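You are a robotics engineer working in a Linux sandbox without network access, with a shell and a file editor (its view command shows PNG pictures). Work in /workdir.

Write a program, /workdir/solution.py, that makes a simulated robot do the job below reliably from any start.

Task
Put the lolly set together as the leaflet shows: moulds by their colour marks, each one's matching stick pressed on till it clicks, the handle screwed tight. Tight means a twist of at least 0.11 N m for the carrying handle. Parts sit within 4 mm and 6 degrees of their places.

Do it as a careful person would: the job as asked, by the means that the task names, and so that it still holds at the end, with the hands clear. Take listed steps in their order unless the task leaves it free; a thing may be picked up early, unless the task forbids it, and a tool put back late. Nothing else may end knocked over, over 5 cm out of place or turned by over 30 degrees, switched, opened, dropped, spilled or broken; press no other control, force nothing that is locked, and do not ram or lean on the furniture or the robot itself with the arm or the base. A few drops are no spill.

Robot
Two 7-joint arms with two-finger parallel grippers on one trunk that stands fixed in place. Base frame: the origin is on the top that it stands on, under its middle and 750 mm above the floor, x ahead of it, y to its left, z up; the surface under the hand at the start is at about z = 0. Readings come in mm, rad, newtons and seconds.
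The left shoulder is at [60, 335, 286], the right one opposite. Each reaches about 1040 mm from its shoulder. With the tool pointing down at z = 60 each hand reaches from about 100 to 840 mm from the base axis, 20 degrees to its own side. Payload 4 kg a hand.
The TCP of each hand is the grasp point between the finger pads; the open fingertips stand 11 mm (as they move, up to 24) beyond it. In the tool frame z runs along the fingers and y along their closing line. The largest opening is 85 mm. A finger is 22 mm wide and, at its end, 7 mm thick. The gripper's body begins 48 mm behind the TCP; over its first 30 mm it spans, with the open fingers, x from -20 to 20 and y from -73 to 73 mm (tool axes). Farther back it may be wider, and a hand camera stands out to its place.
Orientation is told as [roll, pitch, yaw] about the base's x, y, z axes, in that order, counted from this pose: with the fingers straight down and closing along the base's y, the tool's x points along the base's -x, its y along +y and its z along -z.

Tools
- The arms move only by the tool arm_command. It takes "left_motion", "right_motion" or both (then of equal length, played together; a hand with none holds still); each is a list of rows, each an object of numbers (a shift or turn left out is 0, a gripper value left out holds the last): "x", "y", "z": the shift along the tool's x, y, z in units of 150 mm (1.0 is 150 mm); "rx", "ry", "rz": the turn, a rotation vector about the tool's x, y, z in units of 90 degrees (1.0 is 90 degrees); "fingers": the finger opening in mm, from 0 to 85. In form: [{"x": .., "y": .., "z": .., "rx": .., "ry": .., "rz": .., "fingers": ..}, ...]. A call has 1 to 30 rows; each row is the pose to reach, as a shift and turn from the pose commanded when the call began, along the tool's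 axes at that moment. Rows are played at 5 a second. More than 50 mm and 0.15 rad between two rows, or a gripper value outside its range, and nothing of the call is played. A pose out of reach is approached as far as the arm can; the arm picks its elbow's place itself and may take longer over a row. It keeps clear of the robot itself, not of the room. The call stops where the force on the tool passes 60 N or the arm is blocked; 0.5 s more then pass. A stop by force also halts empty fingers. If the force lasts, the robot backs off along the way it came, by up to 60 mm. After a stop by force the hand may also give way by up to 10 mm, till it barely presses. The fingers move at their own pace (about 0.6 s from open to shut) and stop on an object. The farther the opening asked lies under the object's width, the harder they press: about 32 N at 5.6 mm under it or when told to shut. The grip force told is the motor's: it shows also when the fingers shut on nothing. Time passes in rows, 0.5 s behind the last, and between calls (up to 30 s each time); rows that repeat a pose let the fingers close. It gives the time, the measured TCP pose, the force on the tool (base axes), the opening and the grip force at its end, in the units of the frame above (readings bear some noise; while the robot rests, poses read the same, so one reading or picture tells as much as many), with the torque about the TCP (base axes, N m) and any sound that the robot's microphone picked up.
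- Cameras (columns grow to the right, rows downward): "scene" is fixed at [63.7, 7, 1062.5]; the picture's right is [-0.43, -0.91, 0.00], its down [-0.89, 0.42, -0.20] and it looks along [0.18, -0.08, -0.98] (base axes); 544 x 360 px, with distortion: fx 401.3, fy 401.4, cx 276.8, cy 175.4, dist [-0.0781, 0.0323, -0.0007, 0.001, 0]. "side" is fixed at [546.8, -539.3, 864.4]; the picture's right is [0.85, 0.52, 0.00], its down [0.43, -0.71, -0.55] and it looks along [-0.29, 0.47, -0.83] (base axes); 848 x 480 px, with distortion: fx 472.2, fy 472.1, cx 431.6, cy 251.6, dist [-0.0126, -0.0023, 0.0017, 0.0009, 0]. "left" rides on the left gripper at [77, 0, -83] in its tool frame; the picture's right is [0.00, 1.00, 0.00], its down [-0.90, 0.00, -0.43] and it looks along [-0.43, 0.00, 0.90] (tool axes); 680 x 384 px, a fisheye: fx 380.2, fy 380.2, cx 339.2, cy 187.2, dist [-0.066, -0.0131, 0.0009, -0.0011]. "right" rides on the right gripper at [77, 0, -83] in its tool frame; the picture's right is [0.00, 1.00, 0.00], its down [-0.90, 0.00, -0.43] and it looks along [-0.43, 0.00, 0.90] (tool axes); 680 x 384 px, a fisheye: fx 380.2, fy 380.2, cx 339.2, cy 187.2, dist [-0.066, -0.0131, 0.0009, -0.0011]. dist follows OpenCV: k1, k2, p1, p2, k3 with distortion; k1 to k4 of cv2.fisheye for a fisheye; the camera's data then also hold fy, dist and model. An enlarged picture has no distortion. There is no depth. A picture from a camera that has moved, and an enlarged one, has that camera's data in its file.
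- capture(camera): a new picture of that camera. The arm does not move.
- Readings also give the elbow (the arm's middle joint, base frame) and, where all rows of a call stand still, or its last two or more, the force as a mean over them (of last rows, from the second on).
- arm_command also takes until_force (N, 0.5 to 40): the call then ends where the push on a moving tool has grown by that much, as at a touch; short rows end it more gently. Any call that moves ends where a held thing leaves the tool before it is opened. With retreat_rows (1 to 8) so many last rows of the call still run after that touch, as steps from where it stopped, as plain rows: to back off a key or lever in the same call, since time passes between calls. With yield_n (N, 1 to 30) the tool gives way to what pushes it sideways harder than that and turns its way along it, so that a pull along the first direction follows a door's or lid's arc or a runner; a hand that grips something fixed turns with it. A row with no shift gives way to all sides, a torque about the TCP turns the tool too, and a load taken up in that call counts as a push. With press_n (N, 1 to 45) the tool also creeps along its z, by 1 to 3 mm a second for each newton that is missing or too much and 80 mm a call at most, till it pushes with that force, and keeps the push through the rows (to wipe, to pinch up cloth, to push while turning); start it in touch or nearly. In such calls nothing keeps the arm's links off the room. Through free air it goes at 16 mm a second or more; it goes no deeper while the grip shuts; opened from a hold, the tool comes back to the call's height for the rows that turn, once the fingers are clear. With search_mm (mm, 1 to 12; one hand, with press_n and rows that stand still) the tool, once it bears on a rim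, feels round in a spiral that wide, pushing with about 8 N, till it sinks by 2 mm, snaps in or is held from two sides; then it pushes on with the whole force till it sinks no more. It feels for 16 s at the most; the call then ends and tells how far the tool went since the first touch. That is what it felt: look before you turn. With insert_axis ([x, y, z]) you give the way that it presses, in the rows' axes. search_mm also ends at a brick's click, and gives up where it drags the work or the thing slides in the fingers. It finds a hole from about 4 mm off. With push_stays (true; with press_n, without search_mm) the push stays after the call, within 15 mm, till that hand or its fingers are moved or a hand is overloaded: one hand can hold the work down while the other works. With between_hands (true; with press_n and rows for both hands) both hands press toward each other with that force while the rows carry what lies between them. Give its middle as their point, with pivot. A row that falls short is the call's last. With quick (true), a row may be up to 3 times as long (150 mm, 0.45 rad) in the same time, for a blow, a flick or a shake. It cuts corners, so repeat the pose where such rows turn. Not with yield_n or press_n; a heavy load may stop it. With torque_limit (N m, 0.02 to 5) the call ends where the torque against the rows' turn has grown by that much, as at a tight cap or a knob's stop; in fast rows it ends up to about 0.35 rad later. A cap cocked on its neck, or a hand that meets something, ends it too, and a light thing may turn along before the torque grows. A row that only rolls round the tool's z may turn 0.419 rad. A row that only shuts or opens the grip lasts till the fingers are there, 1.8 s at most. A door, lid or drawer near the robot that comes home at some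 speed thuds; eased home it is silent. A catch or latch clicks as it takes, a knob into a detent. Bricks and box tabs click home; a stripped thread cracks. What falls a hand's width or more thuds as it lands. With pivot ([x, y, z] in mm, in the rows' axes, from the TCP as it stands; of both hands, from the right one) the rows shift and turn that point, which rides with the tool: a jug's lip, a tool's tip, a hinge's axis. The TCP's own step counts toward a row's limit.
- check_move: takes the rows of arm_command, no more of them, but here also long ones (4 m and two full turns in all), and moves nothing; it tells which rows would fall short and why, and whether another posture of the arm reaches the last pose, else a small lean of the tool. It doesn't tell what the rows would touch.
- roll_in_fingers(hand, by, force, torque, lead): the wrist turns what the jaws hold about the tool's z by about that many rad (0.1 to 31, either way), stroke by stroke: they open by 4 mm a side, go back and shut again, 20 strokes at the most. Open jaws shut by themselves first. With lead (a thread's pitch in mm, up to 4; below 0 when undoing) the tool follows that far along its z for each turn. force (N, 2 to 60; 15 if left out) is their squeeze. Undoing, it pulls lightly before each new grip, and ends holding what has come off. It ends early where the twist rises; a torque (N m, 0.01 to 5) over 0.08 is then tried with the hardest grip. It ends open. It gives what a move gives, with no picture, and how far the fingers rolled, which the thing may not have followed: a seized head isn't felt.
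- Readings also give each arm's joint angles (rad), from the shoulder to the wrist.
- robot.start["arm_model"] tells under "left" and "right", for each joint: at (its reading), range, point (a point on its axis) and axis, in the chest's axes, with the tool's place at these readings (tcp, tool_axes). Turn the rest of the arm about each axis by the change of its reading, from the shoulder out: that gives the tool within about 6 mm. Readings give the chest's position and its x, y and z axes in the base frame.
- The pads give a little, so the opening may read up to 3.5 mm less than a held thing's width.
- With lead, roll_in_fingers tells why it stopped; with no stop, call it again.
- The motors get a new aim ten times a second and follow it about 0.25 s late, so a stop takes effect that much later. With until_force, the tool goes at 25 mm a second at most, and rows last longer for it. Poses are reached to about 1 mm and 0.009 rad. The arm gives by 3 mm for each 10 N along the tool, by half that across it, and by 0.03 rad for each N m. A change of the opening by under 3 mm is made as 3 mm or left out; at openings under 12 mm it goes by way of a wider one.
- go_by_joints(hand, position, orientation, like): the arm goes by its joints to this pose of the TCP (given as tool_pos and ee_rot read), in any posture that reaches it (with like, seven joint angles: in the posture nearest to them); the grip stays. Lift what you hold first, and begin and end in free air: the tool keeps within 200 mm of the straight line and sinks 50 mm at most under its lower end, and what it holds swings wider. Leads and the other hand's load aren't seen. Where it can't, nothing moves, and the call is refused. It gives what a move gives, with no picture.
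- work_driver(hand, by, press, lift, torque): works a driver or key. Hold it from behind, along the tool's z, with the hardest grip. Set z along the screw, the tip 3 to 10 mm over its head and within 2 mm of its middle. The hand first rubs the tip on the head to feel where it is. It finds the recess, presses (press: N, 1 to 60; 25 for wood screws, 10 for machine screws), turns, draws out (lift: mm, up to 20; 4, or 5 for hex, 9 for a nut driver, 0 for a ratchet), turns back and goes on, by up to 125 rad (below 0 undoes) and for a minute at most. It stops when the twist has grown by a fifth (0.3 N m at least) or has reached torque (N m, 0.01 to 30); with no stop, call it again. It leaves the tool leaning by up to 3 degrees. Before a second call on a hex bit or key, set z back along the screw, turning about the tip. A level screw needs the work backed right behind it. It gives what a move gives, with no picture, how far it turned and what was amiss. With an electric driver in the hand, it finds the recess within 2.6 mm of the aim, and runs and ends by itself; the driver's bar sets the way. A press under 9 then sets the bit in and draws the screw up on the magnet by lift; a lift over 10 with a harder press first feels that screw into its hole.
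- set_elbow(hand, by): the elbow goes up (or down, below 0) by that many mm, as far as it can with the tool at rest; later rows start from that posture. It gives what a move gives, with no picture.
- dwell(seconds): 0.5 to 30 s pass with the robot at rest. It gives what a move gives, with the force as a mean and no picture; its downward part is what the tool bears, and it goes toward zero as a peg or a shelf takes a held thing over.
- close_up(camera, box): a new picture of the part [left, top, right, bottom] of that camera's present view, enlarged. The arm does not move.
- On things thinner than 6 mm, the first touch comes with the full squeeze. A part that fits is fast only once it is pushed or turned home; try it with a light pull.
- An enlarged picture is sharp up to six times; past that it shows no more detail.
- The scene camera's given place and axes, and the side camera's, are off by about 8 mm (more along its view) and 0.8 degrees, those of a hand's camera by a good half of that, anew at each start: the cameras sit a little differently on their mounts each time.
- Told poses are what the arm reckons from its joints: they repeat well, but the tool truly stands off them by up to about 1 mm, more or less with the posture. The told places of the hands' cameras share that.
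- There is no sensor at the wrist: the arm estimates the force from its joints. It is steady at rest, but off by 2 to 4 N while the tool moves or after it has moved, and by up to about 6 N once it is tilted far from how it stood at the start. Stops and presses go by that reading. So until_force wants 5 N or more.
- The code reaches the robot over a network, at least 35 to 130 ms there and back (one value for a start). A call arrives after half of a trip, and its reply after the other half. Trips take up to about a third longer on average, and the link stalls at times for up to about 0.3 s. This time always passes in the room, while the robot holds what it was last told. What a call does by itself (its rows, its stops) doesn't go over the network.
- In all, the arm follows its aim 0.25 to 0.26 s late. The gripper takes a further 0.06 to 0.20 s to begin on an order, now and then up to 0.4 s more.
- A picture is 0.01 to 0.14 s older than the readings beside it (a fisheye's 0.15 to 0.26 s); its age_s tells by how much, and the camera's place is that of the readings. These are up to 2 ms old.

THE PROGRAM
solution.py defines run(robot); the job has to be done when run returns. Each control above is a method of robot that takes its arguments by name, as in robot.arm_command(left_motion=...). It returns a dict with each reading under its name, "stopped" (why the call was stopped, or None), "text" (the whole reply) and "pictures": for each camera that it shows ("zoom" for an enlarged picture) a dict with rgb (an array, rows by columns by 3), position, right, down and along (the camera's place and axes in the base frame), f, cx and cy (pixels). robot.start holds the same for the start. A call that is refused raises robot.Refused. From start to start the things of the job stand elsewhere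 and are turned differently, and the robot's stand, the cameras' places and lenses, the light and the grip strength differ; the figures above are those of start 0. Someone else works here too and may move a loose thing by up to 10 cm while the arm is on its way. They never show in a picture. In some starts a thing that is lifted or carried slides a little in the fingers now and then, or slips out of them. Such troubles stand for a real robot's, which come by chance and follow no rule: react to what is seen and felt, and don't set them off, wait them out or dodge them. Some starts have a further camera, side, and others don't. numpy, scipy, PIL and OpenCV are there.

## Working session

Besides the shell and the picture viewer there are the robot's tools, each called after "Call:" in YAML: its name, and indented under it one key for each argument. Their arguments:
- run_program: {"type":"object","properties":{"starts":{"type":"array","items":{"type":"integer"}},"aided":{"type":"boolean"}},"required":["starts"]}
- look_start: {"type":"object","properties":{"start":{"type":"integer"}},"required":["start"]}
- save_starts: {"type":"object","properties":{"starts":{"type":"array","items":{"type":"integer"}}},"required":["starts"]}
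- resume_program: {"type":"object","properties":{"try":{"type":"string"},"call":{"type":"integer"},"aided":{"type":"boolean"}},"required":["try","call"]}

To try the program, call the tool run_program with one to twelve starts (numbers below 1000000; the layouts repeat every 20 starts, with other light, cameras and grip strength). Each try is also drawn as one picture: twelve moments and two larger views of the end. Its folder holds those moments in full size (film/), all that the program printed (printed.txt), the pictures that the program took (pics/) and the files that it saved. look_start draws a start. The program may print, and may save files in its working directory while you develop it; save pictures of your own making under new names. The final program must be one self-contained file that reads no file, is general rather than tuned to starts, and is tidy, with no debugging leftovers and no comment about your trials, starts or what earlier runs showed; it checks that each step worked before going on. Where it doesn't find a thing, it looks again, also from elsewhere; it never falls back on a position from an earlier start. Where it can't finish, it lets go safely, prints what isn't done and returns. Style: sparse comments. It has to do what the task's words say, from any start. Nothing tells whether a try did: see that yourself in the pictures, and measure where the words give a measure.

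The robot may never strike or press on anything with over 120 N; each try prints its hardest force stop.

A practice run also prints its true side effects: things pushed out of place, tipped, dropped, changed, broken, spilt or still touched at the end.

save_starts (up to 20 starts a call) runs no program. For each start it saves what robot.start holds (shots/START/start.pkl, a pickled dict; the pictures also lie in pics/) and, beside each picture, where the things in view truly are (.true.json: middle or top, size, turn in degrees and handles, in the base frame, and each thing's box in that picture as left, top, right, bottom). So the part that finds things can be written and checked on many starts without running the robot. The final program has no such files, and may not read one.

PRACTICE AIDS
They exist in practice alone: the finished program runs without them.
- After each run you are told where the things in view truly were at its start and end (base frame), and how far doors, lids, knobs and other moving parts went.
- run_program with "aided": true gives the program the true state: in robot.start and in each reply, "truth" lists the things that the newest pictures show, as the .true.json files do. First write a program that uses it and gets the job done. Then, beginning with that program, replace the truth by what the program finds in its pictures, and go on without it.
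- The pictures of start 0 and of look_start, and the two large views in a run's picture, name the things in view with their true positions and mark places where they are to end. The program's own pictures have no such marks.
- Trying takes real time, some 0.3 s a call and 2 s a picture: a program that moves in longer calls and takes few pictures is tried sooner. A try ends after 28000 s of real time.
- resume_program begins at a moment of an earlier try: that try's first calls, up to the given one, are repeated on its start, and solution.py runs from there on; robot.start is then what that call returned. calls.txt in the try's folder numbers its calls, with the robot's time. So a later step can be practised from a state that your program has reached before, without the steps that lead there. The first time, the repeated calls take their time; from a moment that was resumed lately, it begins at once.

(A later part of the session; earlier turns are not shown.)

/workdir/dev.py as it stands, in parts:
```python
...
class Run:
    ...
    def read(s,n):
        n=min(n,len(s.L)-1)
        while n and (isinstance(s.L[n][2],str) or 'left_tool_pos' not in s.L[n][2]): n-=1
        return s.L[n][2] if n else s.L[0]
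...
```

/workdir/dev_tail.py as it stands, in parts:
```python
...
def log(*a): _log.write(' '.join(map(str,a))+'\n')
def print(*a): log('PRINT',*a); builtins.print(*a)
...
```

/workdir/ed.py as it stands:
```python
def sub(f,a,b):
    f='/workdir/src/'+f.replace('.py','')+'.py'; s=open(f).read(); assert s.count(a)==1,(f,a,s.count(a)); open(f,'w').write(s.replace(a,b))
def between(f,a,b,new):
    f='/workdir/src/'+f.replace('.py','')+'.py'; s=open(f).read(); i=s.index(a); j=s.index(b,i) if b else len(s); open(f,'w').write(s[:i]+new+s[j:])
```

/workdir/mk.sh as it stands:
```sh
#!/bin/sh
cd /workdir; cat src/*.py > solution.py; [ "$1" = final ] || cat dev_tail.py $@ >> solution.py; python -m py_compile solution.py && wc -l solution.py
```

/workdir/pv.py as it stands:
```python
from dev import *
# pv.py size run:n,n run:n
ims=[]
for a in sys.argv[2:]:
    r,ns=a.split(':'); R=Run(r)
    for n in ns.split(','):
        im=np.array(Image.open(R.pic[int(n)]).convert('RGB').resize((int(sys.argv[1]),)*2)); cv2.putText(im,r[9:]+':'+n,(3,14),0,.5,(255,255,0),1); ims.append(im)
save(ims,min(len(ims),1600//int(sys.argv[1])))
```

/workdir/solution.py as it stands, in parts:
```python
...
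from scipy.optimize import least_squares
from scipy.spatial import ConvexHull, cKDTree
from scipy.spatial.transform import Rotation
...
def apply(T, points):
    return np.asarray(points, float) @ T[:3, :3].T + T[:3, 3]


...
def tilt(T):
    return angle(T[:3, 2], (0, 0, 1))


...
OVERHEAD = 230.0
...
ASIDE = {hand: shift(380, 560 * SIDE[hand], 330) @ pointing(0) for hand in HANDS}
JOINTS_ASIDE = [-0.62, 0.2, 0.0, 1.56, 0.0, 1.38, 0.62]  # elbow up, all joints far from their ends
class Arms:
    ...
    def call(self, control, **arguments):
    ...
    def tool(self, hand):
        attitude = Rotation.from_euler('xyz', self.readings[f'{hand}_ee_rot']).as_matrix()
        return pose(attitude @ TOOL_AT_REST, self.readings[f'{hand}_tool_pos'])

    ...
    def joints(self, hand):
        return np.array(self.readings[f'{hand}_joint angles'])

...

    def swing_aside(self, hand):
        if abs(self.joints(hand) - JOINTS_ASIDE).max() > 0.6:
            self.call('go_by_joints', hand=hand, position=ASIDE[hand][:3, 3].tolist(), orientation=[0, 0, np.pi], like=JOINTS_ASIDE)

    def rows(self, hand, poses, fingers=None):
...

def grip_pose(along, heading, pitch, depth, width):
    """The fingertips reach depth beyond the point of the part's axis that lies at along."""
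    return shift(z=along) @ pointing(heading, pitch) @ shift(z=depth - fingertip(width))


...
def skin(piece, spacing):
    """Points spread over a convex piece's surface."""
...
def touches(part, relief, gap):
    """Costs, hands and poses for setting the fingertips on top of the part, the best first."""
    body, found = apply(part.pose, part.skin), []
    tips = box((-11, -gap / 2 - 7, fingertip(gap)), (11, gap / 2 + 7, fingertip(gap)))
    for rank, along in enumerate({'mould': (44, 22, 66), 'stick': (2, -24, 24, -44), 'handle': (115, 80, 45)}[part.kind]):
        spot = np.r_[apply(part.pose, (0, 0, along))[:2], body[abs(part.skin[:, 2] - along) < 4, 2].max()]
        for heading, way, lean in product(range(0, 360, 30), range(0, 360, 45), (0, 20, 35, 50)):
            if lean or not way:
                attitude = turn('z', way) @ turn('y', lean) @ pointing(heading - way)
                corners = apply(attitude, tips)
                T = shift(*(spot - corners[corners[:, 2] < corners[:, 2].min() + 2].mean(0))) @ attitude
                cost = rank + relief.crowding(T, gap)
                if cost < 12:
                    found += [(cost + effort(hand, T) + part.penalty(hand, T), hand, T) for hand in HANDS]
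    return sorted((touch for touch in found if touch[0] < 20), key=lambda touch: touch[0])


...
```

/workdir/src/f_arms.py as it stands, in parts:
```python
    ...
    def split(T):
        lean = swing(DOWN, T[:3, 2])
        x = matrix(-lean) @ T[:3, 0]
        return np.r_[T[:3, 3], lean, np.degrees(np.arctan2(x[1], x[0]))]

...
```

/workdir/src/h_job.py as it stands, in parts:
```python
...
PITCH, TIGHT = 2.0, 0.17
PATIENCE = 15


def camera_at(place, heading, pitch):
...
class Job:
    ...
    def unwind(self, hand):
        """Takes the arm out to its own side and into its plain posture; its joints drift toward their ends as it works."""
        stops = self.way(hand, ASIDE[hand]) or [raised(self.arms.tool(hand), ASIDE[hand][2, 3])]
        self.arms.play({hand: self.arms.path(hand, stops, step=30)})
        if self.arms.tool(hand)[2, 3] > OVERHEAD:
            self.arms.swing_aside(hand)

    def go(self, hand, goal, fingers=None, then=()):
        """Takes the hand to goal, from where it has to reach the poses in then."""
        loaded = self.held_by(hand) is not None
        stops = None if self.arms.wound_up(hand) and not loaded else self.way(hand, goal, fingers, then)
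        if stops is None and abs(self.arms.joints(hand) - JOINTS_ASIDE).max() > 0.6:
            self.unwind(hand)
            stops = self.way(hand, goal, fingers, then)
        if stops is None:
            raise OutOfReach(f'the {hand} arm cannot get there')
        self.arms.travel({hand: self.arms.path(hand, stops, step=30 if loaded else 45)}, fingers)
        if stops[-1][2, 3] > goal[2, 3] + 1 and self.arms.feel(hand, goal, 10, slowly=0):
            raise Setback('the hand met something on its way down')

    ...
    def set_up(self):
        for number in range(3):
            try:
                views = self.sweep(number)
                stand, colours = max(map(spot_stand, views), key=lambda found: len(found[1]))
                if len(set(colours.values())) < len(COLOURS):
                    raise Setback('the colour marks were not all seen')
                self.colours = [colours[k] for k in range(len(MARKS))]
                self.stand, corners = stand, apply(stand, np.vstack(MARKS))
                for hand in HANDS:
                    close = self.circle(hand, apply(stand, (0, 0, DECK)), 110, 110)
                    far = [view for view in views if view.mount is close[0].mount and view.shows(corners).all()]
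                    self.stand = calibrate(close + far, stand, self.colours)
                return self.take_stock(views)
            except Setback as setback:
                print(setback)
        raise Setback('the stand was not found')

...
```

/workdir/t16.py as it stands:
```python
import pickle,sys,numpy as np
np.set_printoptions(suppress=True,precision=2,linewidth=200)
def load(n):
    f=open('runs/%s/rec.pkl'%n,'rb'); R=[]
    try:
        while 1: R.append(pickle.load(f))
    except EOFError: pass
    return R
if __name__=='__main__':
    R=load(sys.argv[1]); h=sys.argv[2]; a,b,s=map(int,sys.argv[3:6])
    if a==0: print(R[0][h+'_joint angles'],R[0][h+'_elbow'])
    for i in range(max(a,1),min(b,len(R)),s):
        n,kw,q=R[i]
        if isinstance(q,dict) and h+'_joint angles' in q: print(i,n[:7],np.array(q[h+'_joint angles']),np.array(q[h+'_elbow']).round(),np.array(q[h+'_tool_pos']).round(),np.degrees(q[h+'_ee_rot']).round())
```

Call:
run_program:
  starts: [17,19,10,12]
  aided: true

```text
start 17: the program ran to its end; ended at 1106 s after 566 calls; force stops 0; side effects: none; picture: runs/019_start17/film.png
truly, at the start (base frame, mm): lolly stand middle [275.0, 78.0, 35.0], turned -83.0 degrees; red lolly mould middle [308.0, -221.0, 53.0], turned -92.0 degrees; orange lolly mould middle [366.0, -320.0, 53.0], turned -166.0 degrees; yellow lolly mould middle [426.0, 498.0, 53.0], turned 105.0 degrees; green lolly mould middle [402.0, 314.0, 53.0], turned 119.0 degrees; blue lolly mould middle [337.0, -107.0, 53.0], turned -169.0 degrees; purple lolly mould middle [315.0, 401.0, 53.0], turned -102.0 degrees; red lolly stick middle [209.0, 349.0, 75.0], turned -102.0 degrees; orange lolly stick middle [224.0, 420.0, 75.0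], turned -102.0 degrees; yellow lolly stick middle [215.0, -217.0, 75.0], turned -92.0 degrees; green lolly stick middle [212.0, -289.0, 75.0], turned -92.0 degrees; blue lolly stick middle [239.0, 490.0, 75.0], turned -102.0 degrees; purple lolly stick middle [218.0, -145.0, 75.0], turned -92.0 degrees; carrying handle middle [477.0, -195.0, 16.0], turned -27.0 degrees; lid middle [550.0, 390.0, 201.0], turned -78.0 degrees; almond drink carton middle [550.0, 390.0, 102.0], turned -78.0 degrees
truly, at the end (base frame, mm): lolly stand middle [275.0, 78.0, 35.0], turned -83.0 degrees; red lolly mould middle [298.0, 149.0, 51.0], turned 97.0 degrees; orange lolly mould middle [306.0, 82.0, 51.0], turned -83.0 degrees; yellow lolly mould middle [315.0, 14.0, 51.0], turned -84.0 degrees; green lolly mould middle [235.0, 143.0, 51.0], turned 96.0 degrees; blue lolly mould middle [243.0, 75.0, 51.0], turned -84.0 degrees; purple lolly mould middle [251.0, 6.0, 51.0], turned 96.0 degrees; red lolly stick middle [298.0, 150.0, 86.0], turned -83.0 degrees; orange lolly stick middle [306.0, 81.0, 86.0], turned 96.0 degrees; yellow lolly stick middle [315.0, 14.0, 86.0], turned -84.0 degrees; green lolly stick middle [235.0, 142.0, 86.0], turned -83.0 degrees; blue lolly stick middle [243.0, 74.0, 86.0], turned 97.0 degrees; purple lolly stick middle [250.0, 7.0, 86.0], turned -84.0 degrees; carrying handle middle [275.0, 78.0, 122.0], turned 13.0 degrees; lid middle [550.0, 390.0, 201.0], turned -78.0 degrees; almond drink carton middle [550.0, 390.0, 102.0], turned -78.0 degrees
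test drop of orange stick
test drop of green stick
test drop of handle
The lolly set is put together.

start 19: the program ran to its end; ended at 1119 s after 580 calls; force stops 0; side effects: none; picture: runs/019_start19/film.png
truly, at the start (base frame, mm): lolly stand middle [285.0, -21.0, 35.0], turned -85.0 degrees; red lolly mould middle [313.0, -332.0, 53.0], turned -89.0 degrees; orange lolly mould middle [314.0, -410.0, 53.0], turned -89.0 degrees; yellow lolly mould middle [406.0, 398.0, 53.0], turned -172.0 degrees; green lolly mould middle [340.0, 193.0, 43.0], turned -159.0 degrees; blue lolly mould middle [303.0, -193.0, 43.0], turned 179.0 degrees; purple lolly mould middle [316.0, 332.0, 53.0], turned -81.0 degrees; red lolly stick middle [235.0, 247.0, 75.0], turned -81.0 degrees; orange lolly stick middle [224.0, 318.0, 75.0], turned -81.0 degrees; yellow lolly stick middle [220.0, -333.0, 75.0], turned -89.0 degrees; green lolly stick middle [220.0, -405.0, 75.0], turned -89.0 degrees; blue lolly stick middle [213.0, 389.0, 75.0], turned -81.0 degrees; purple lolly stick middle [219.0, -261.0, 75.0], turned -89.0 degrees; carrying handle middle [397.0, -103.0, 11.0], turned 113.0 degrees; lid middle [550.0, 290.0, 201.0], turned -78.0 degrees; almond drink carton middle [550.0, 290.0, 102.0], turned -78.0 degrees
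truly, at the end (base frame, mm): lolly stand middle [285.0, -21.0, 35.0], turned -85.0 degrees; red lolly mould middle [311.0, 49.0, 51.0], turned -85.0 degrees; orange lolly mould middle [316.0, -18.0, 51.0], turned 95.0 degrees; yellow lolly mould middle [322.0, -86.0, 51.0], turned 94.0 degrees; green lolly mould middle [248.0, 44.0, 51.0], turned 95.0 degrees; blue lolly mould middle [253.0, -23.0, 51.0], turned 95.0 degrees; purple lolly mould middle [258.0, -92.0, 51.0], turned -85.0 degrees; red lolly stick middle [311.0, 49.0, 86.0], turned -85.0 degrees; orange lolly stick middle [316.0, -18.0, 86.0], turned -85.0 degrees; yellow lolly stick middle [322.0, -86.0, 86.0], turned -85.0 degrees; green lolly stick middle [248.0, 44.0, 86.0], turned 95.0 degrees; blue lolly stick middle [254.0, -23.0, 86.0], turned 95.0 degrees; purple lolly stick middle [258.0, -91.0, 86.0], turned -87.0 degrees; carrying handle middle [285.0, -21.0, 122.0], turned 129.0 degrees; lid middle [550.0, 290.0, 201.0], turned -78.0 degrees; almond drink carton middle [550.0, 290.0, 102.0], turned -78.0 degrees
test drop of blue mould
test drop of green mould
test drop of orange stick
test drop of green stick
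The lolly set is put together.

start 10: the program ran to its end; ended at 1198 s after 652 calls; force stops 0; side effects: none; picture: runs/019_start10/film.png
truly, at the start (base frame, mm): lolly stand middle [299.0, -90.0, 35.0], turned -99.0 degrees; red lolly mould middle [313.0, -415.0, 53.0], turned -90.0 degrees; orange lolly mould middle [364.0, -565.0, 43.0], turned 19.0 degrees; yellow lolly mould middle [362.0, 341.0, 53.0], turned 80.0 degrees; green lolly mould middle [288.0, 125.0, 53.0], turned 140.0 degrees; blue lolly mould middle [316.0, -356.0, 53.0], turned -170.0 degrees; purple lolly mould middle [313.0, 235.0, 53.0], turned -93.0 degrees; red lolly stick middle [216.0, 168.0, 75.0], turned -93.0 degrees; orange lolly stick middle [220.0, 239.0, 75.0], turned -93.0 degrees; yellow lolly stick middle [220.0, -415.0, 75.0], turned -90.0 degrees; green lolly stick middle [220.0, -487.0, 75.0], turned -90.0 degrees; blue lolly stick middle [223.0, 311.0, 75.0], turned -93.0 degrees; purple lolly stick middle [220.0, -343.0, 75.0], turned -90.0 degrees; carrying handle middle [416.0, -375.0, 20.0], turned 38.0 degrees; lid middle [550.0, 190.0, 201.0], turned -78.0 degrees; almond drink carton middle [550.0, 190.0, 102.0], turned -78.0 degrees
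truly, at the end (base frame, mm): lolly stand middle [299.0, -90.0, 35.0], turned -99.0 degrees; red lolly mould middle [342.0, -28.0, 51.0], turned 80.0 degrees; orange lolly mould middle [331.0, -95.0, 51.0], turned -99.0 degrees; yellow lolly mould middle [321.0, -162.0, 51.0], turned 81.0 degrees; green lolly mould middle [278.0, -17.0, 51.0], turned 81.0 degrees; blue lolly mould middle [268.0, -84.0, 51.0], turned -100.0 degrees; purple lolly mould middle [257.0, -151.0, 51.0], turned -99.0 degrees; red lolly stick middle [342.0, -28.0, 86.0], turned 81.0 degrees; orange lolly stick middle [331.0, -96.0, 86.0], turned 81.0 degrees; yellow lolly stick middle [321.0, -162.0, 86.0], turned 82.0 degrees; green lolly stick middle [278.0, -16.0, 86.0], turned 81.0 degrees; blue lolly stick middle [268.0, -84.0, 86.0], turned 81.0 degrees; purple lolly stick middle [256.0, -151.0, 86.0], turned -99.0 degrees; carrying handle middle [299.0, -90.0, 122.0], turned 87.0 degrees; lid middle [550.0, 190.0, 201.0], turned -78.0 degrees; lid middle [600.0, 330.0, 109.0], turned -82.0 degrees
test drop of yellow mould
test drop of orange mould
test drop of red mould
test drop of purple mould
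test drop of yellow stick
test drop of green stick
test drop of handle
The lolly set is put together.

start 12: the program ran to its end; ended at 1651 s after 890 calls; force stops 0; side effects: none; picture: runs/019_start12/film.png
truly, at the start (base frame, mm): lolly stand middle [287.0, 5.0, 35.0], turned -74.0 degrees; red lolly mould middle [309.0, -320.0, 53.0], turned -87.0 degrees; orange lolly mould middle [353.0, -371.0, 53.0], turned 178.0 degrees; yellow lolly mould middle [430.0, 350.0, 53.0], turned -174.0 degrees; green lolly mould middle [303.0, 188.0, 53.0], turned -126.0 degrees; blue lolly mould middle [346.0, -168.0, 43.0], turned 140.0 degrees; purple lolly mould middle [322.0, 309.0, 53.0], turned -91.0 degrees; red lolly stick middle [228.0, 239.0, 75.0], turned -91.0 degrees; orange lolly stick middle [229.0, 311.0, 75.0], turned -91.0 degrees; yellow lolly stick middle [216.0, -325.0, 75.0], turned -87.0 degrees; green lolly stick middle [220.0, -397.0, 75.0], turned -87.0 degrees; blue lolly stick middle [231.0, 383.0, 75.0], turned -91.0 degrees; purple lolly stick middle [213.0, -253.0, 75.0], turned -87.0 degrees; carrying handle middle [457.0, -163.0, 11.0], turned -5.0 degrees; lid middle [550.0, 290.0, 201.0], turned -78.0 degrees; almond drink carton middle [550.0, 290.0, 102.0], turned -78.0 degrees
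truly, at the end (base frame, mm): lolly stand middle [216.0, -48.0, 35.0], turned -74.0 degrees; red lolly mould middle [228.0, 26.0, 51.0], turned 107.0 degrees; orange lolly mould middle [247.0, -38.0, 51.0], turned -74.0 degrees; yellow lolly mould middle [265.0, -104.0, 51.0], turned 106.0 degrees; green lolly mould middle [166.0, 10.0, 51.0], turned -74.0 degrees; blue lolly mould middle [185.0, -57.0, 51.0], turned 106.0 degrees; purple lolly mould middle [205.0, -122.0, 51.0], turned -74.0 degrees; red lolly stick middle [228.0, 27.0, 86.0], turned -74.0 degrees; orange lolly stick middle [247.0, -39.0, 86.0], turned -74.0 degrees; yellow lolly stick middle [265.0, -104.0, 86.0], turned 106.0 degrees; green lolly stick middle [166.0, 9.0, 86.0], turned -74.0 degrees; blue lolly stick middle [185.0, -56.0, 86.0], turned 107.0 degrees; purple lolly stick middle [204.0, -121.0, 86.0], turned -74.0 degrees; carrying handle middle [216.0, -48.0, 122.0], turned -35.0 degrees; lid middle [550.0, 290.0, 201.0], turned -78.0 degrees; almond drink carton middle [550.0, 290.0, 102.0], turned -78.0 degrees
test drop of yellow mould
test drop of green mould
test drop of yellow stick
the yellow stick does not come out into the open
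the arm did not get through: out of reach
test drop of red stick
test drop of purple stick
test drop of green stick
test drop of handle
the handle is not seen in its place
The lolly set is put together.
```

```bash
cd /workdir && cat > tr.py <<'E'
from t16 import *
def track(run,name):
    R=load(run); last=None; seen=0
    for i in range(1,len(R)):
        q=R[i][2]
        if isinstance(q,dict):
            for t in q.get('truth') or []:
                if all(w in t['name'] for w in name.split()):
                    v=(tuple(t['centre']),t['yaw'],t['tilt'])
                    if last is None or np.abs(np.r_[v[0],v[1:]]-np.r_[last[0],last[1:]]).max()>1.5: print(name,'%d->%d'%(seen,i),v); last=v
                    seen=i
for n in sys.argv[2:]: track(sys.argv[1],n)
E
python tr.py 019_start12 stand | head; ./lg 019_start12 'DROP yellow stick' 260 | grep -v 'g85\|g84' | cut -c1-135 | head -75
```

```text
stand 0->1 ((287.0, 5.0, 35.0), -74.0, 0)
stand 83->84 ((216.0, -48.0, 35.0), -74.0, 0)
DROP yellow stick [ 261.6 -138.2 233.3]
#286 t485 right=2 [261.7, -138.4, 233.3] F[-1, -1, 0] g0/23 
PRINT test drop of yellow stick
#287 t486 right=2 [261.7, -138.4, 233.3] F[-1, -1, 0] g8/0 
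 track_stand True q0.88 [215.9 -47.1 0. ] yaw 16 tilt 0 TRUE [216, -48, 35] yaw -74 tilt 0 
 find_in_seat None q0.07 None TRUE [250, -345, 38] yaw 101 tilt 113 
 search yellow stick q0.94 [ 249.7 -347. 34.6] yaw 104.7 tilt 113.2 
 track_stand True q0.97 [215.8 -46.8 0. ] yaw 16.1 tilt 0 TRUE [216, -48, 35] yaw -74 tilt 0 
 find_in_seat [ 265.2 -103.2 7.2] yaw 106.4 tilt 0.3 q1.00 [ 265.5 -103.2 50.5] yaw 106.1 tilt 0 TRUE [266, -104, 51] yaw 106 tilt 0 
 find_in_seat [245.2 -36.9 7.4] yaw 106.1 tilt 0.4 q1.00 [246.6 -37.9 50.5] yaw 106.1 tilt 0 TRUE [246, -38, 51] yaw -74 tilt 0 
 find_in_seat [227.1 28. 7.7] yaw 105.7 tilt 0.2 q0.99 [227.7 27.4 50.5] yaw 106.1 tilt 0 TRUE [228, 27, 51] yaw 106 tilt 0 
 find_in_seat [ 203. -121.1 7.1] yaw 106.2 tilt 0.2 q0.96 [ 204. -121. 50.5] yaw 106.1 tilt 0 TRUE [204, -122, 51] yaw -74 tilt 0 
 find_in_seat [183.2 -54.5 9.5] yaw 106.5 tilt 2 q0.82 [185.1 -55.7 50.5] yaw 106.1 tilt 0 TRUE [187, -57, 51] yaw 106 tilt 0 
 find_in_seat [165.3 10.1 7.6] yaw 105.4 tilt 0.2 q0.87 [166.2 9.6 50.5] yaw 106.1 tilt 0 TRUE [167, 10, 51] yaw -75 tilt 0 
 inspect q0.87 [215.8 -46.8 0. ] yaw 16.1 tilt 0 TRUE [216, -48, 35] yaw -74 tilt 0 
== yellow stick
 grip 43.4 right w7+26 lean37 z30 final0
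 dragplan 11.4 right [90. 0. 0.] [ 268.8 -381.7 80.6] yaw 54.8 tilt 130 cpu2
#307 t521 right=21 [310.7, -397.3, 193.2] F[-3, -1, 0] g6.8/0 
#308 t525 right=7 until=10 [308.9, -398.4, 121.7] F[-2, -2, 3] g6.8/0 
 look_at 4.1 q0.98 [ 248.7 -344.9 37.6] yaw 102 tilt 113 TRUE [250, -345, 38] yaw 101 tilt 113 
#310 t527 right=5 until=8 [268.8, -380.8, 108.4] F[-1, -1, 2] g6.8/0 
#311 t531 right=14 until=6 [268, -379.1, 71.2] F[-1, 0, 2] g6.8/0 
#312 t532 right=5 [268, -379.5, 131.1] F[-1, 1, -1] g6.8/0 
#314 t537 right=19 [380.2, -560.5, 329.8] F[0, 3, -1] g6.8/0 
#315 t544 hand=right posit=[380, -560, 330] orien=[0, 0, 3.141592653589793] like=[-0.62, 0.2, 0, 1.56, 0, 1.38, 0.62] [380.1, -559.6, 3
 track_stand True q0.89 [215.8 -47.1 0. ] yaw 16.1 tilt 0 TRUE [216, -48, 35] yaw -74 tilt 0 
 find_in_seat None q0.21 None TRUE [250, -346, 38] yaw 106 tilt 113 
 search yellow stick q0.50 [ 250. -345.4 36.6] yaw 107.3 tilt 113 
 drag q0.97 [ 250. -345.4 36.6] yaw 107.3 tilt 113 TRUE [250, -346, 38] yaw 106 tilt 113 cpu3
 grip 43.4 right w7+26 lean37 z30 final0
 dragplan 10.2 right [90. 0. 0.] [ 266.8 -381.7 84.1] yaw 122.6 tilt 145 cpu1
#326 t563 right=14 [296.3, -367.2, 192.2] F[1, 2, -2] g7.5/0 
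#327 t566 right=6 until=10 [296.7, -365.7, 133.9] F[-1, 1, 0] g7.5/0 
 look_at 1.8 q0.98 [ 249.5 -346.3 37.2] yaw 110.5 tilt 112.8 TRUE [250, -346, 38] yaw 106 tilt 113 
#329 t569 right=5 until=8 [265.8, -383.6, 110.4] F[-1, 1, -2] g7.5/0 
#330 t572 right=14 until=6 [265.9, -382.8, 72.6] F[0, 1, -1] g7.5/0 
#331 t574 right=6 [265.1, -382.8, 132.7] F[-1, 3, -4] g7.5/0 
 track_stand True q0.89 [215.7 -47.2 0. ] yaw 16.2 tilt 0 TRUE [216, -48, 35] yaw -74 tilt 0 
 find_in_seat None q0.18 None TRUE [250, -346, 38] yaw 106 tilt 113 
 search yellow stick q0.42 [ 250. -345.4 36. ] yaw 107 tilt 113.2 
 drag q0.97 [ 250. -345.4 36. ] yaw 107 tilt 113.2 TRUE [250, -346, 38] yaw 106 tilt 113 cpu3
 grip 43.4 right w7+26 lean37 z30 final0
 dragplan 10.8 right [90. 0. 0.] [ 266.9 -374.5 83.7] yaw -26.9 tilt 145 cpu1
#343 t598 right=20 [262.2, -381.4, 207.5] F[0, 2, 1] g8/0 
#344 t602 right=7 until=10 [262.2, -381.8, 142.6] F[-2, -1, 1] g8/0 
 look_at 3 q1.00 [ 250.8 -345.1 38.8] yaw 106.7 tilt 113.1 TRUE [250, -346, 38] yaw 106 tilt 113 
#346 t604 right=4 until=8 [268, -374.6, 111.1] F[-3, 1, 1] g8/0 
#347 t608 right=14 until=6 [267.9, -373.8, 74.5] F[0, 1, 2] g8/0 
#348 t609 right=6 [267.4, -374.7, 135] F[-2, 0, -1] g8/0 
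 track_stand True q0.90 [215.9 -46.9 -0. ] yaw 16.1 tilt 0 TRUE [216, -48, 35] yaw -74 tilt 0 
 find_in_seat None q0.28 None TRUE [250, -347, 38] yaw 93 tilt 113 
 search yellow stick q0.96 [ 250. -346.5 36.6] yaw 94.1 tilt 113.1 
 drag q0.96 [ 250. -346.5 36.6] yaw 94.1 tilt 113.1 TRUE [250, -347, 38] yaw 93 tilt 113 cpu3
 grip 43.6 right w7+26 lean33 z32 final0
 dragplan 11.1 right [ 77.9 -45. 0. ] [ 253.6 -339.7 86. ] yaw 25.3 tilt 145 cpu2
#359 t628 right=12 [270, -364.4, 192.2] F[-2, 0, 0] g9.2/0 
#360 t631 right=6 until=10 [271.3, -364.3, 138.1] F[-2, -2, 0] g9.2/0 
 look_at 1.4 q0.98 [ 249.1 -346.5 37.4] yaw 95.4 tilt 113.3 TRUE [250, -347, 38] yaw 93 tilt 113 
#362 t633 right=5 until=8 [252.4, -339, 112.1] F[-2, -3, -1] g9.2/0 
#363 t636 right=14 until=6 [252, -340, 81.2] F[-2, 0, 2] g9.2/0 STOP 12: touch 
#364 t640 right=17 press=6 inser=[-0.2907398501236427, 0.49110551492780885, 0.8211490198237913] [330.4, -385.1, 58.6] F[-4, -1, 1] g9.2
#365 t642 right=5 [329.8, -385, 118.7] F[-3, -2, -2] g9.2/0 
#367 t645 right=12 [379.9, -560.9, 330] F[0, 0, -4] g9.2/0 
#368 t651 hand=right posit=[380, -560, 330] orien=[0, 0, 3.141592653589793] like=[-0.62, 0.2, 0, 1.56, 0, 1.38, 0.62] [380.1, -560.1, 3
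 track_stand True q0.90 [214.3 -47.9 -0. ] yaw 16.3 tilt 0 TRUE [216, -48, 35] yaw -74 tilt 0 
 find_in_seat None q0.00 None TRUE [251, -347, 38] yaw 94 tilt 113 
 search yellow stick q0.14 [ 250. -346.7 36.1] yaw 93.7 tilt 113.4 cpu3
 drag q0.96 [ 250. -346.7 36.1] yaw 93.7 tilt 113.4 TRUE [251, -347, 38] yaw 94 tilt 113 cpu4
 grip 43.6 right w7+26 lean33 z32 final0
 dragplan 10.6 left [90. 0. 0.] [ 254. -343. 85.] yaw 1.8 tilt 160 cpu2
#381 t676 left_=19 [253.8, -328.4, 180.2] F[0, 5, 0] g8/0 
#382 t678 left_=4 until=10 [254.5, -328.4, 143.2] F[-1, 1, 1] g8/0 
 look_at 1.2 q0.98 [ 250.4 -346.4 36.6] yaw 96.9 tilt 113.7 TRUE [251, -347, 38] yaw 94 tilt 113 
#384 t680 left_=4 until=8 [253.3, -342.6, 111.2] F[-1, 3, 2] g8/0 
```

```bash
cd /workdir && ./lg 019_start12 '^#80 ' 8 | cut -c1-130; python tr.py 019_start12 'yellow stick' | tail -22 | head -14; grep -n -B3 'PRINT the arm did not' runs/019_start12/log.txt | cut -c1-260; grep -B6 'PRINT the handle is not' runs/019_start12/log.txt | cut -c1-200; python pv.py 520 019_start12:292,309,361
```

```text
 track_stand True q1.00 [286.5 5.7 -0. ] yaw 16 tilt 0 TRUE [287, 5, 35] yaw -74 tilt 0 
 find_in_seat None q0.36 None TRUE [409, 118, 11] yaw 129 tilt 88 
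 search yellow mould q0.15 [408.4 119.9 12.4] yaw 129.6 tilt 89.3 cpu3
 inspect q0.96 [286.5 5.7 -0. ] yaw 16 tilt 0 TRUE [287, 5, 35] yaw -74 tilt 0 
== yellow mould
 grip 4.1 left w39+26 lean6 z34 final0
#82 t146 left_=12 [421.3, 74.5, 237.5] F[0, 1, 0] g64.8/0 
#83 t149 left_=12 [407.1, 109.2, 166.1] F[-2, -1, 1] g64.8/0 
yellow stick 0->1 ((216.0, -325.0, 75.0), -87.0, 0)
yellow stick 282->283 ((215.0, -326.0, 149.0), -87.0, 0)
yellow stick 284->285 ((244.0, -312.0, 63.0), 102.0, 169)
yellow stick 285->286 ((250.0, -345.0, 38.0), 101.0, 113)
yellow stick 310->311 ((252.0, -352.0, 38.0), 107.0, 100)
yellow stick 311->312 ((250.0, -346.0, 38.0), 106.0, 113)
yellow stick 329->330 ((252.0, -353.0, 37.0), 106.0, 96)
yellow stick 330->331 ((250.0, -346.0, 38.0), 106.0, 113)
yellow stick 346->347 ((251.0, -349.0, 38.0), 95.0, 108)
yellow stick 347->348 ((250.0, -347.0, 38.0), 93.0, 113)
yellow stick 457->458 ((293.0, -347.0, 28.0), 15.0, 105)
yellow stick 476->477 ((291.0, -347.0, 103.0), 16.0, 105)
yellow stick 478->479 ((329.0, -330.0, 155.0), 90.0, 130)
yellow stick 486->487 ((336.0, -304.0, 186.0), 37.0, 102)
489-#423 CHECK left hand would fall short: row 22 (row 22: the arm would meet the other arm; short by 19.0 mm and 0.035 rad; another posture of the arm reaches the last pose)
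490-#425 t747 left_=14 [379.5, 45.0, 257.6] F[-1, 1, -1] g8.0/0  
491-#426 t752 left_=14 [251.3, -341.9, 203.2] F[1, 0, 1] g8.0/0  left hand out of reach, approached as far as the arm can: row 13 (row 13: the arm would meet the other arm; short by 12.0 mm and 0.0 rad)
492:PRINT the arm did not get through: out of reach
#852 t1601 hand=right by=31 lead=2.0 torqu=0.17 [216.9, -48.0, 190.6] F[0, -1, -2] g46.8/0 STOP the twist at the wrist rose to the torque asked for fingers rolled: 4.276|strokes: 4
#853 t1602 right=2 [216.9, -48.0, 190.6] F[0, -1, -2] g46.8/0  
#854 t1604 right=6 [217.1, -47.8, 251.4] F[-1, -1, -3] g46.8/0  
#855 pic r
   track_stand  True q0.99 [215.6 -47.   -0. ] yaw 16.1 tilt 0.0  TRUE [216.0, -48.0, 35.0] yaw -74.0 tilt 0 
   find_in_seat  None q0.99 [214.7 -47.2 123.1] yaw 117.9 tilt 1.7  TRUE [216.0, -48.0, 122.0] yaw -35.0 tilt 0 
PRINT the handle is not seen in its placeTraceback (most recent call last):
  File "/workdir/pv.py", line 7, in <module>
    im=np.array(Image.open(R.pic[int(n)]).convert('RGB').resize((int(sys.argv[1]),)*2)); cv2.putText(im,r[9:]+':'+n,(3,14),0,.5,(255,255,0),1); ims.append(im)
                           ~~~~~^^^^^^^^
KeyError: 292
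```

View /workdir/pics/m.png

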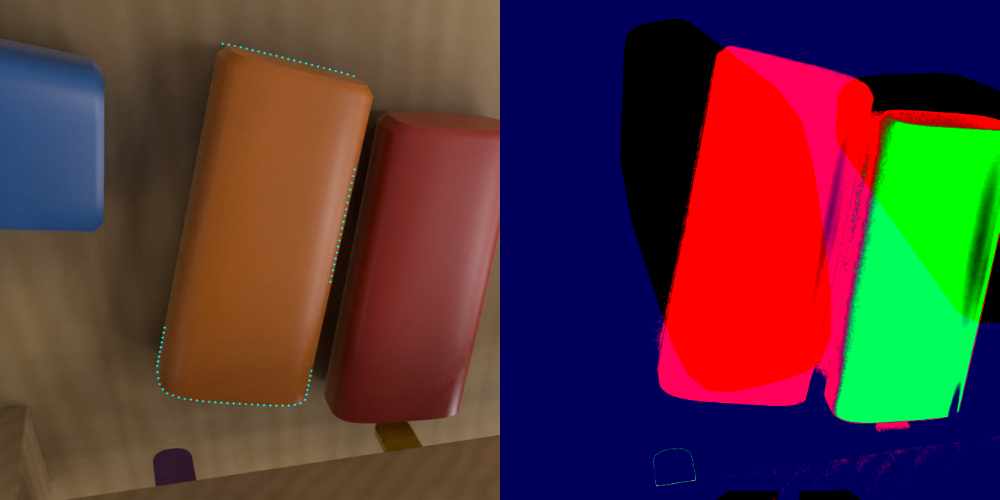

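```bash
cd /workdir && grep '^#8[45] ' runs/019_start12/log.txt | cut -c1-130; grep ' pic ' runs/019_start12/log.txt | awk -F'[# ]' '$2>286&&$2<312{printf $2" "}'; echo; ./lg 019_start12 '^#450 ' 14 | cut -c1-140; python pv.py 500 019_start12:309,361,855
```

```text
#84 t153 left_=8 until=10 [406.6, 108.5, 85.8] F[2, 0, 2] g64.8/0  
#85 pic l
290 293 296 299 302 305 309 
```

View /workdir/pics/m.png

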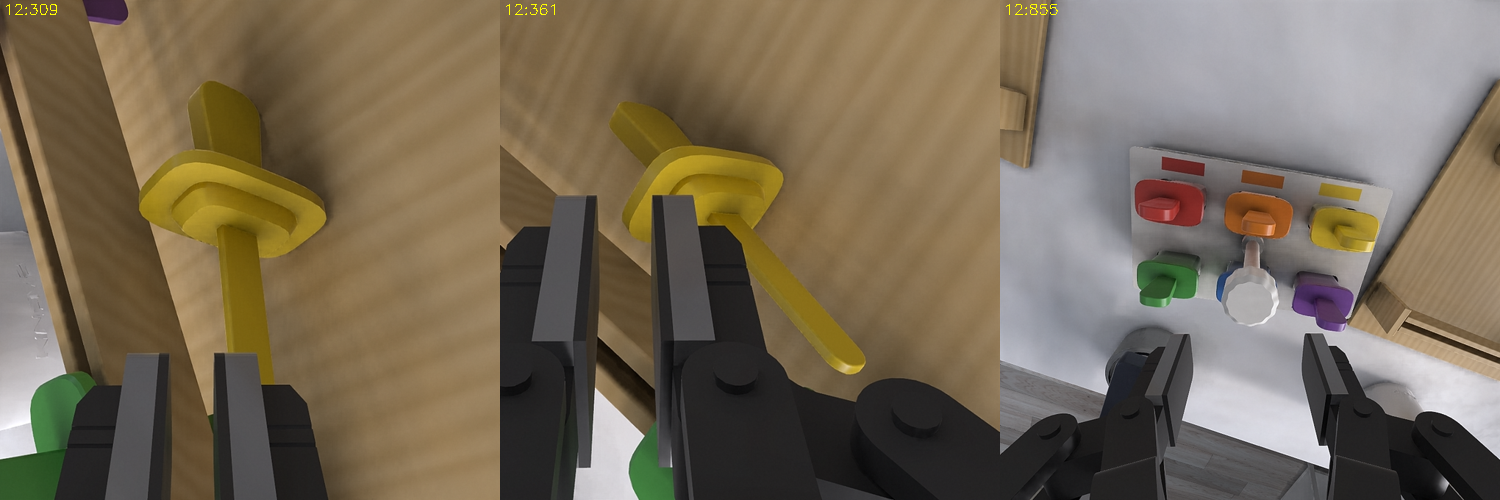

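```bash
cd /workdir && cat > e2.py <<'E'
from ed import *
between('g_plan','''    for rank, along in enumerate({'mould': (44, 22, 66)''','''        for heading, way, lean in product''','''    for rank, (along, height) in enumerate(PRESS_SPOTS[part.kind]):
        top = min(body[abs(part.skin[:, 2] - along) < 4, 2].max(), body[:, 2].min() + height if tilt(part.pose) > 60 else np.inf)
        spot = np.r_[apply(part.pose, (0, 0, along))[:2], top]
''')
sub('g_plan','''

def grip_pose(''','''PRESS_SPOTS = {'mould': [(44, 45), (22, 45), (66, 45)],  # along a lying part's axis, and how high it stays under a finger
               'stick': [(24, 14), (-28, 11), (-44, 7), (2, 52)], 'handle': [(115, 32), (80, 20), (45, 16)]}


def grip_pose(''')
sub('h_job','''PATIENCE = 15
''','''PATIENCE = 15
TROUBLE = Setback, ValueError, QhullError, cv2.error  # the last three: pictures that make no sense
''')
sub('a_geom','import ConvexHull, cKDTree','import ConvexHull, QhullError, cKDTree')
s=open('src/h_job.py').read(); print(s.count('except Setback as setback')); open('src/h_job.py','w').write(s.replace('except Setback as setback','except TROUBLE as setback'))
sub('f_arms','''    def swing_aside(self, hand):
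        if abs(self.joints(hand) - JOINTS_ASIDE).max() > 0.6:
            self.call('go_by_joints', hand=hand, position=ASIDE[hand][:3, 3].tolist(), orientation=[0, 0, np.pi], like=JOINTS_ASIDE)
''','''    def aside(self, hand):
        return abs(self.joints(hand) - JOINTS_ASIDE).max() < 0.6

    def swing_aside(self, hand):
        self.call('go_by_joints', hand=hand, position=ASIDE[hand][:3, 3].tolist(), orientation=[0, 0, np.pi], like=JOINTS_ASIDE)
''')
sub('h_job','''        if self.arms.tool(hand)[2, 3] > OVERHEAD:
''','''        if self.arms.tool(hand)[2, 3] > OVERHEAD and not self.arms.aside(hand):
''')
sub('h_job','''stops is None and abs(self.arms.joints(hand) - JOINTS_ASIDE).max() > 0.6:''','''stops is None and not self.arms.aside(hand):''')
E
python e2.py && cat >> dev_tail.py <<'E'
_print=print
def print(*a):
    if a and isinstance(a[0],Exception) and not isinstance(a[0],Setback): log(traceback.format_exc()); _print('EXCEPTION')
    _print(*a)
E
./mk.sh final && awk 'length>130{print FILENAME": "FNR": "length}' src/*.py; python - <<'E'
import ast,re
s=open('/workdir/solution.py').read(); t=ast.parse(s)
names=[n.name for n in ast.walk(t) if isinstance(n,(ast.FunctionDef,ast.ClassDef))]+[x.id for n in t.body if isinstance(n,ast.Assign) for x in ast.walk(n) if isinstance(x,ast.Name) and isinstance(x.ctx,ast.Store)]
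print([n for n in set(names) if len(re.findall(r'\b'+n+r'\b',s))<2])
E
grep -l -i 'crack' runs/*/log.txt | head -3; grep -c 'like=' runs/019_*/log.txt; ./mk.sh
```

```text
4
1734 solution.py
src/b_shapes.py: 60: 132
src/g_plan.py: 60: 135
src/g_plan.py: 181: 135
src/g_plan.py: 223: 139
src/h_job.py: 200: 135
src/h_job.py: 393: 134
src/h_job.py: 537: 133
src/h_job.py: 590: 131
['upright', 'run']
runs/019_start10/log.txt:1
runs/019_start12/log.txt:4
runs/019_start17/log.txt:2
runs/019_start19/log.txt:2
1810 solution.py
```

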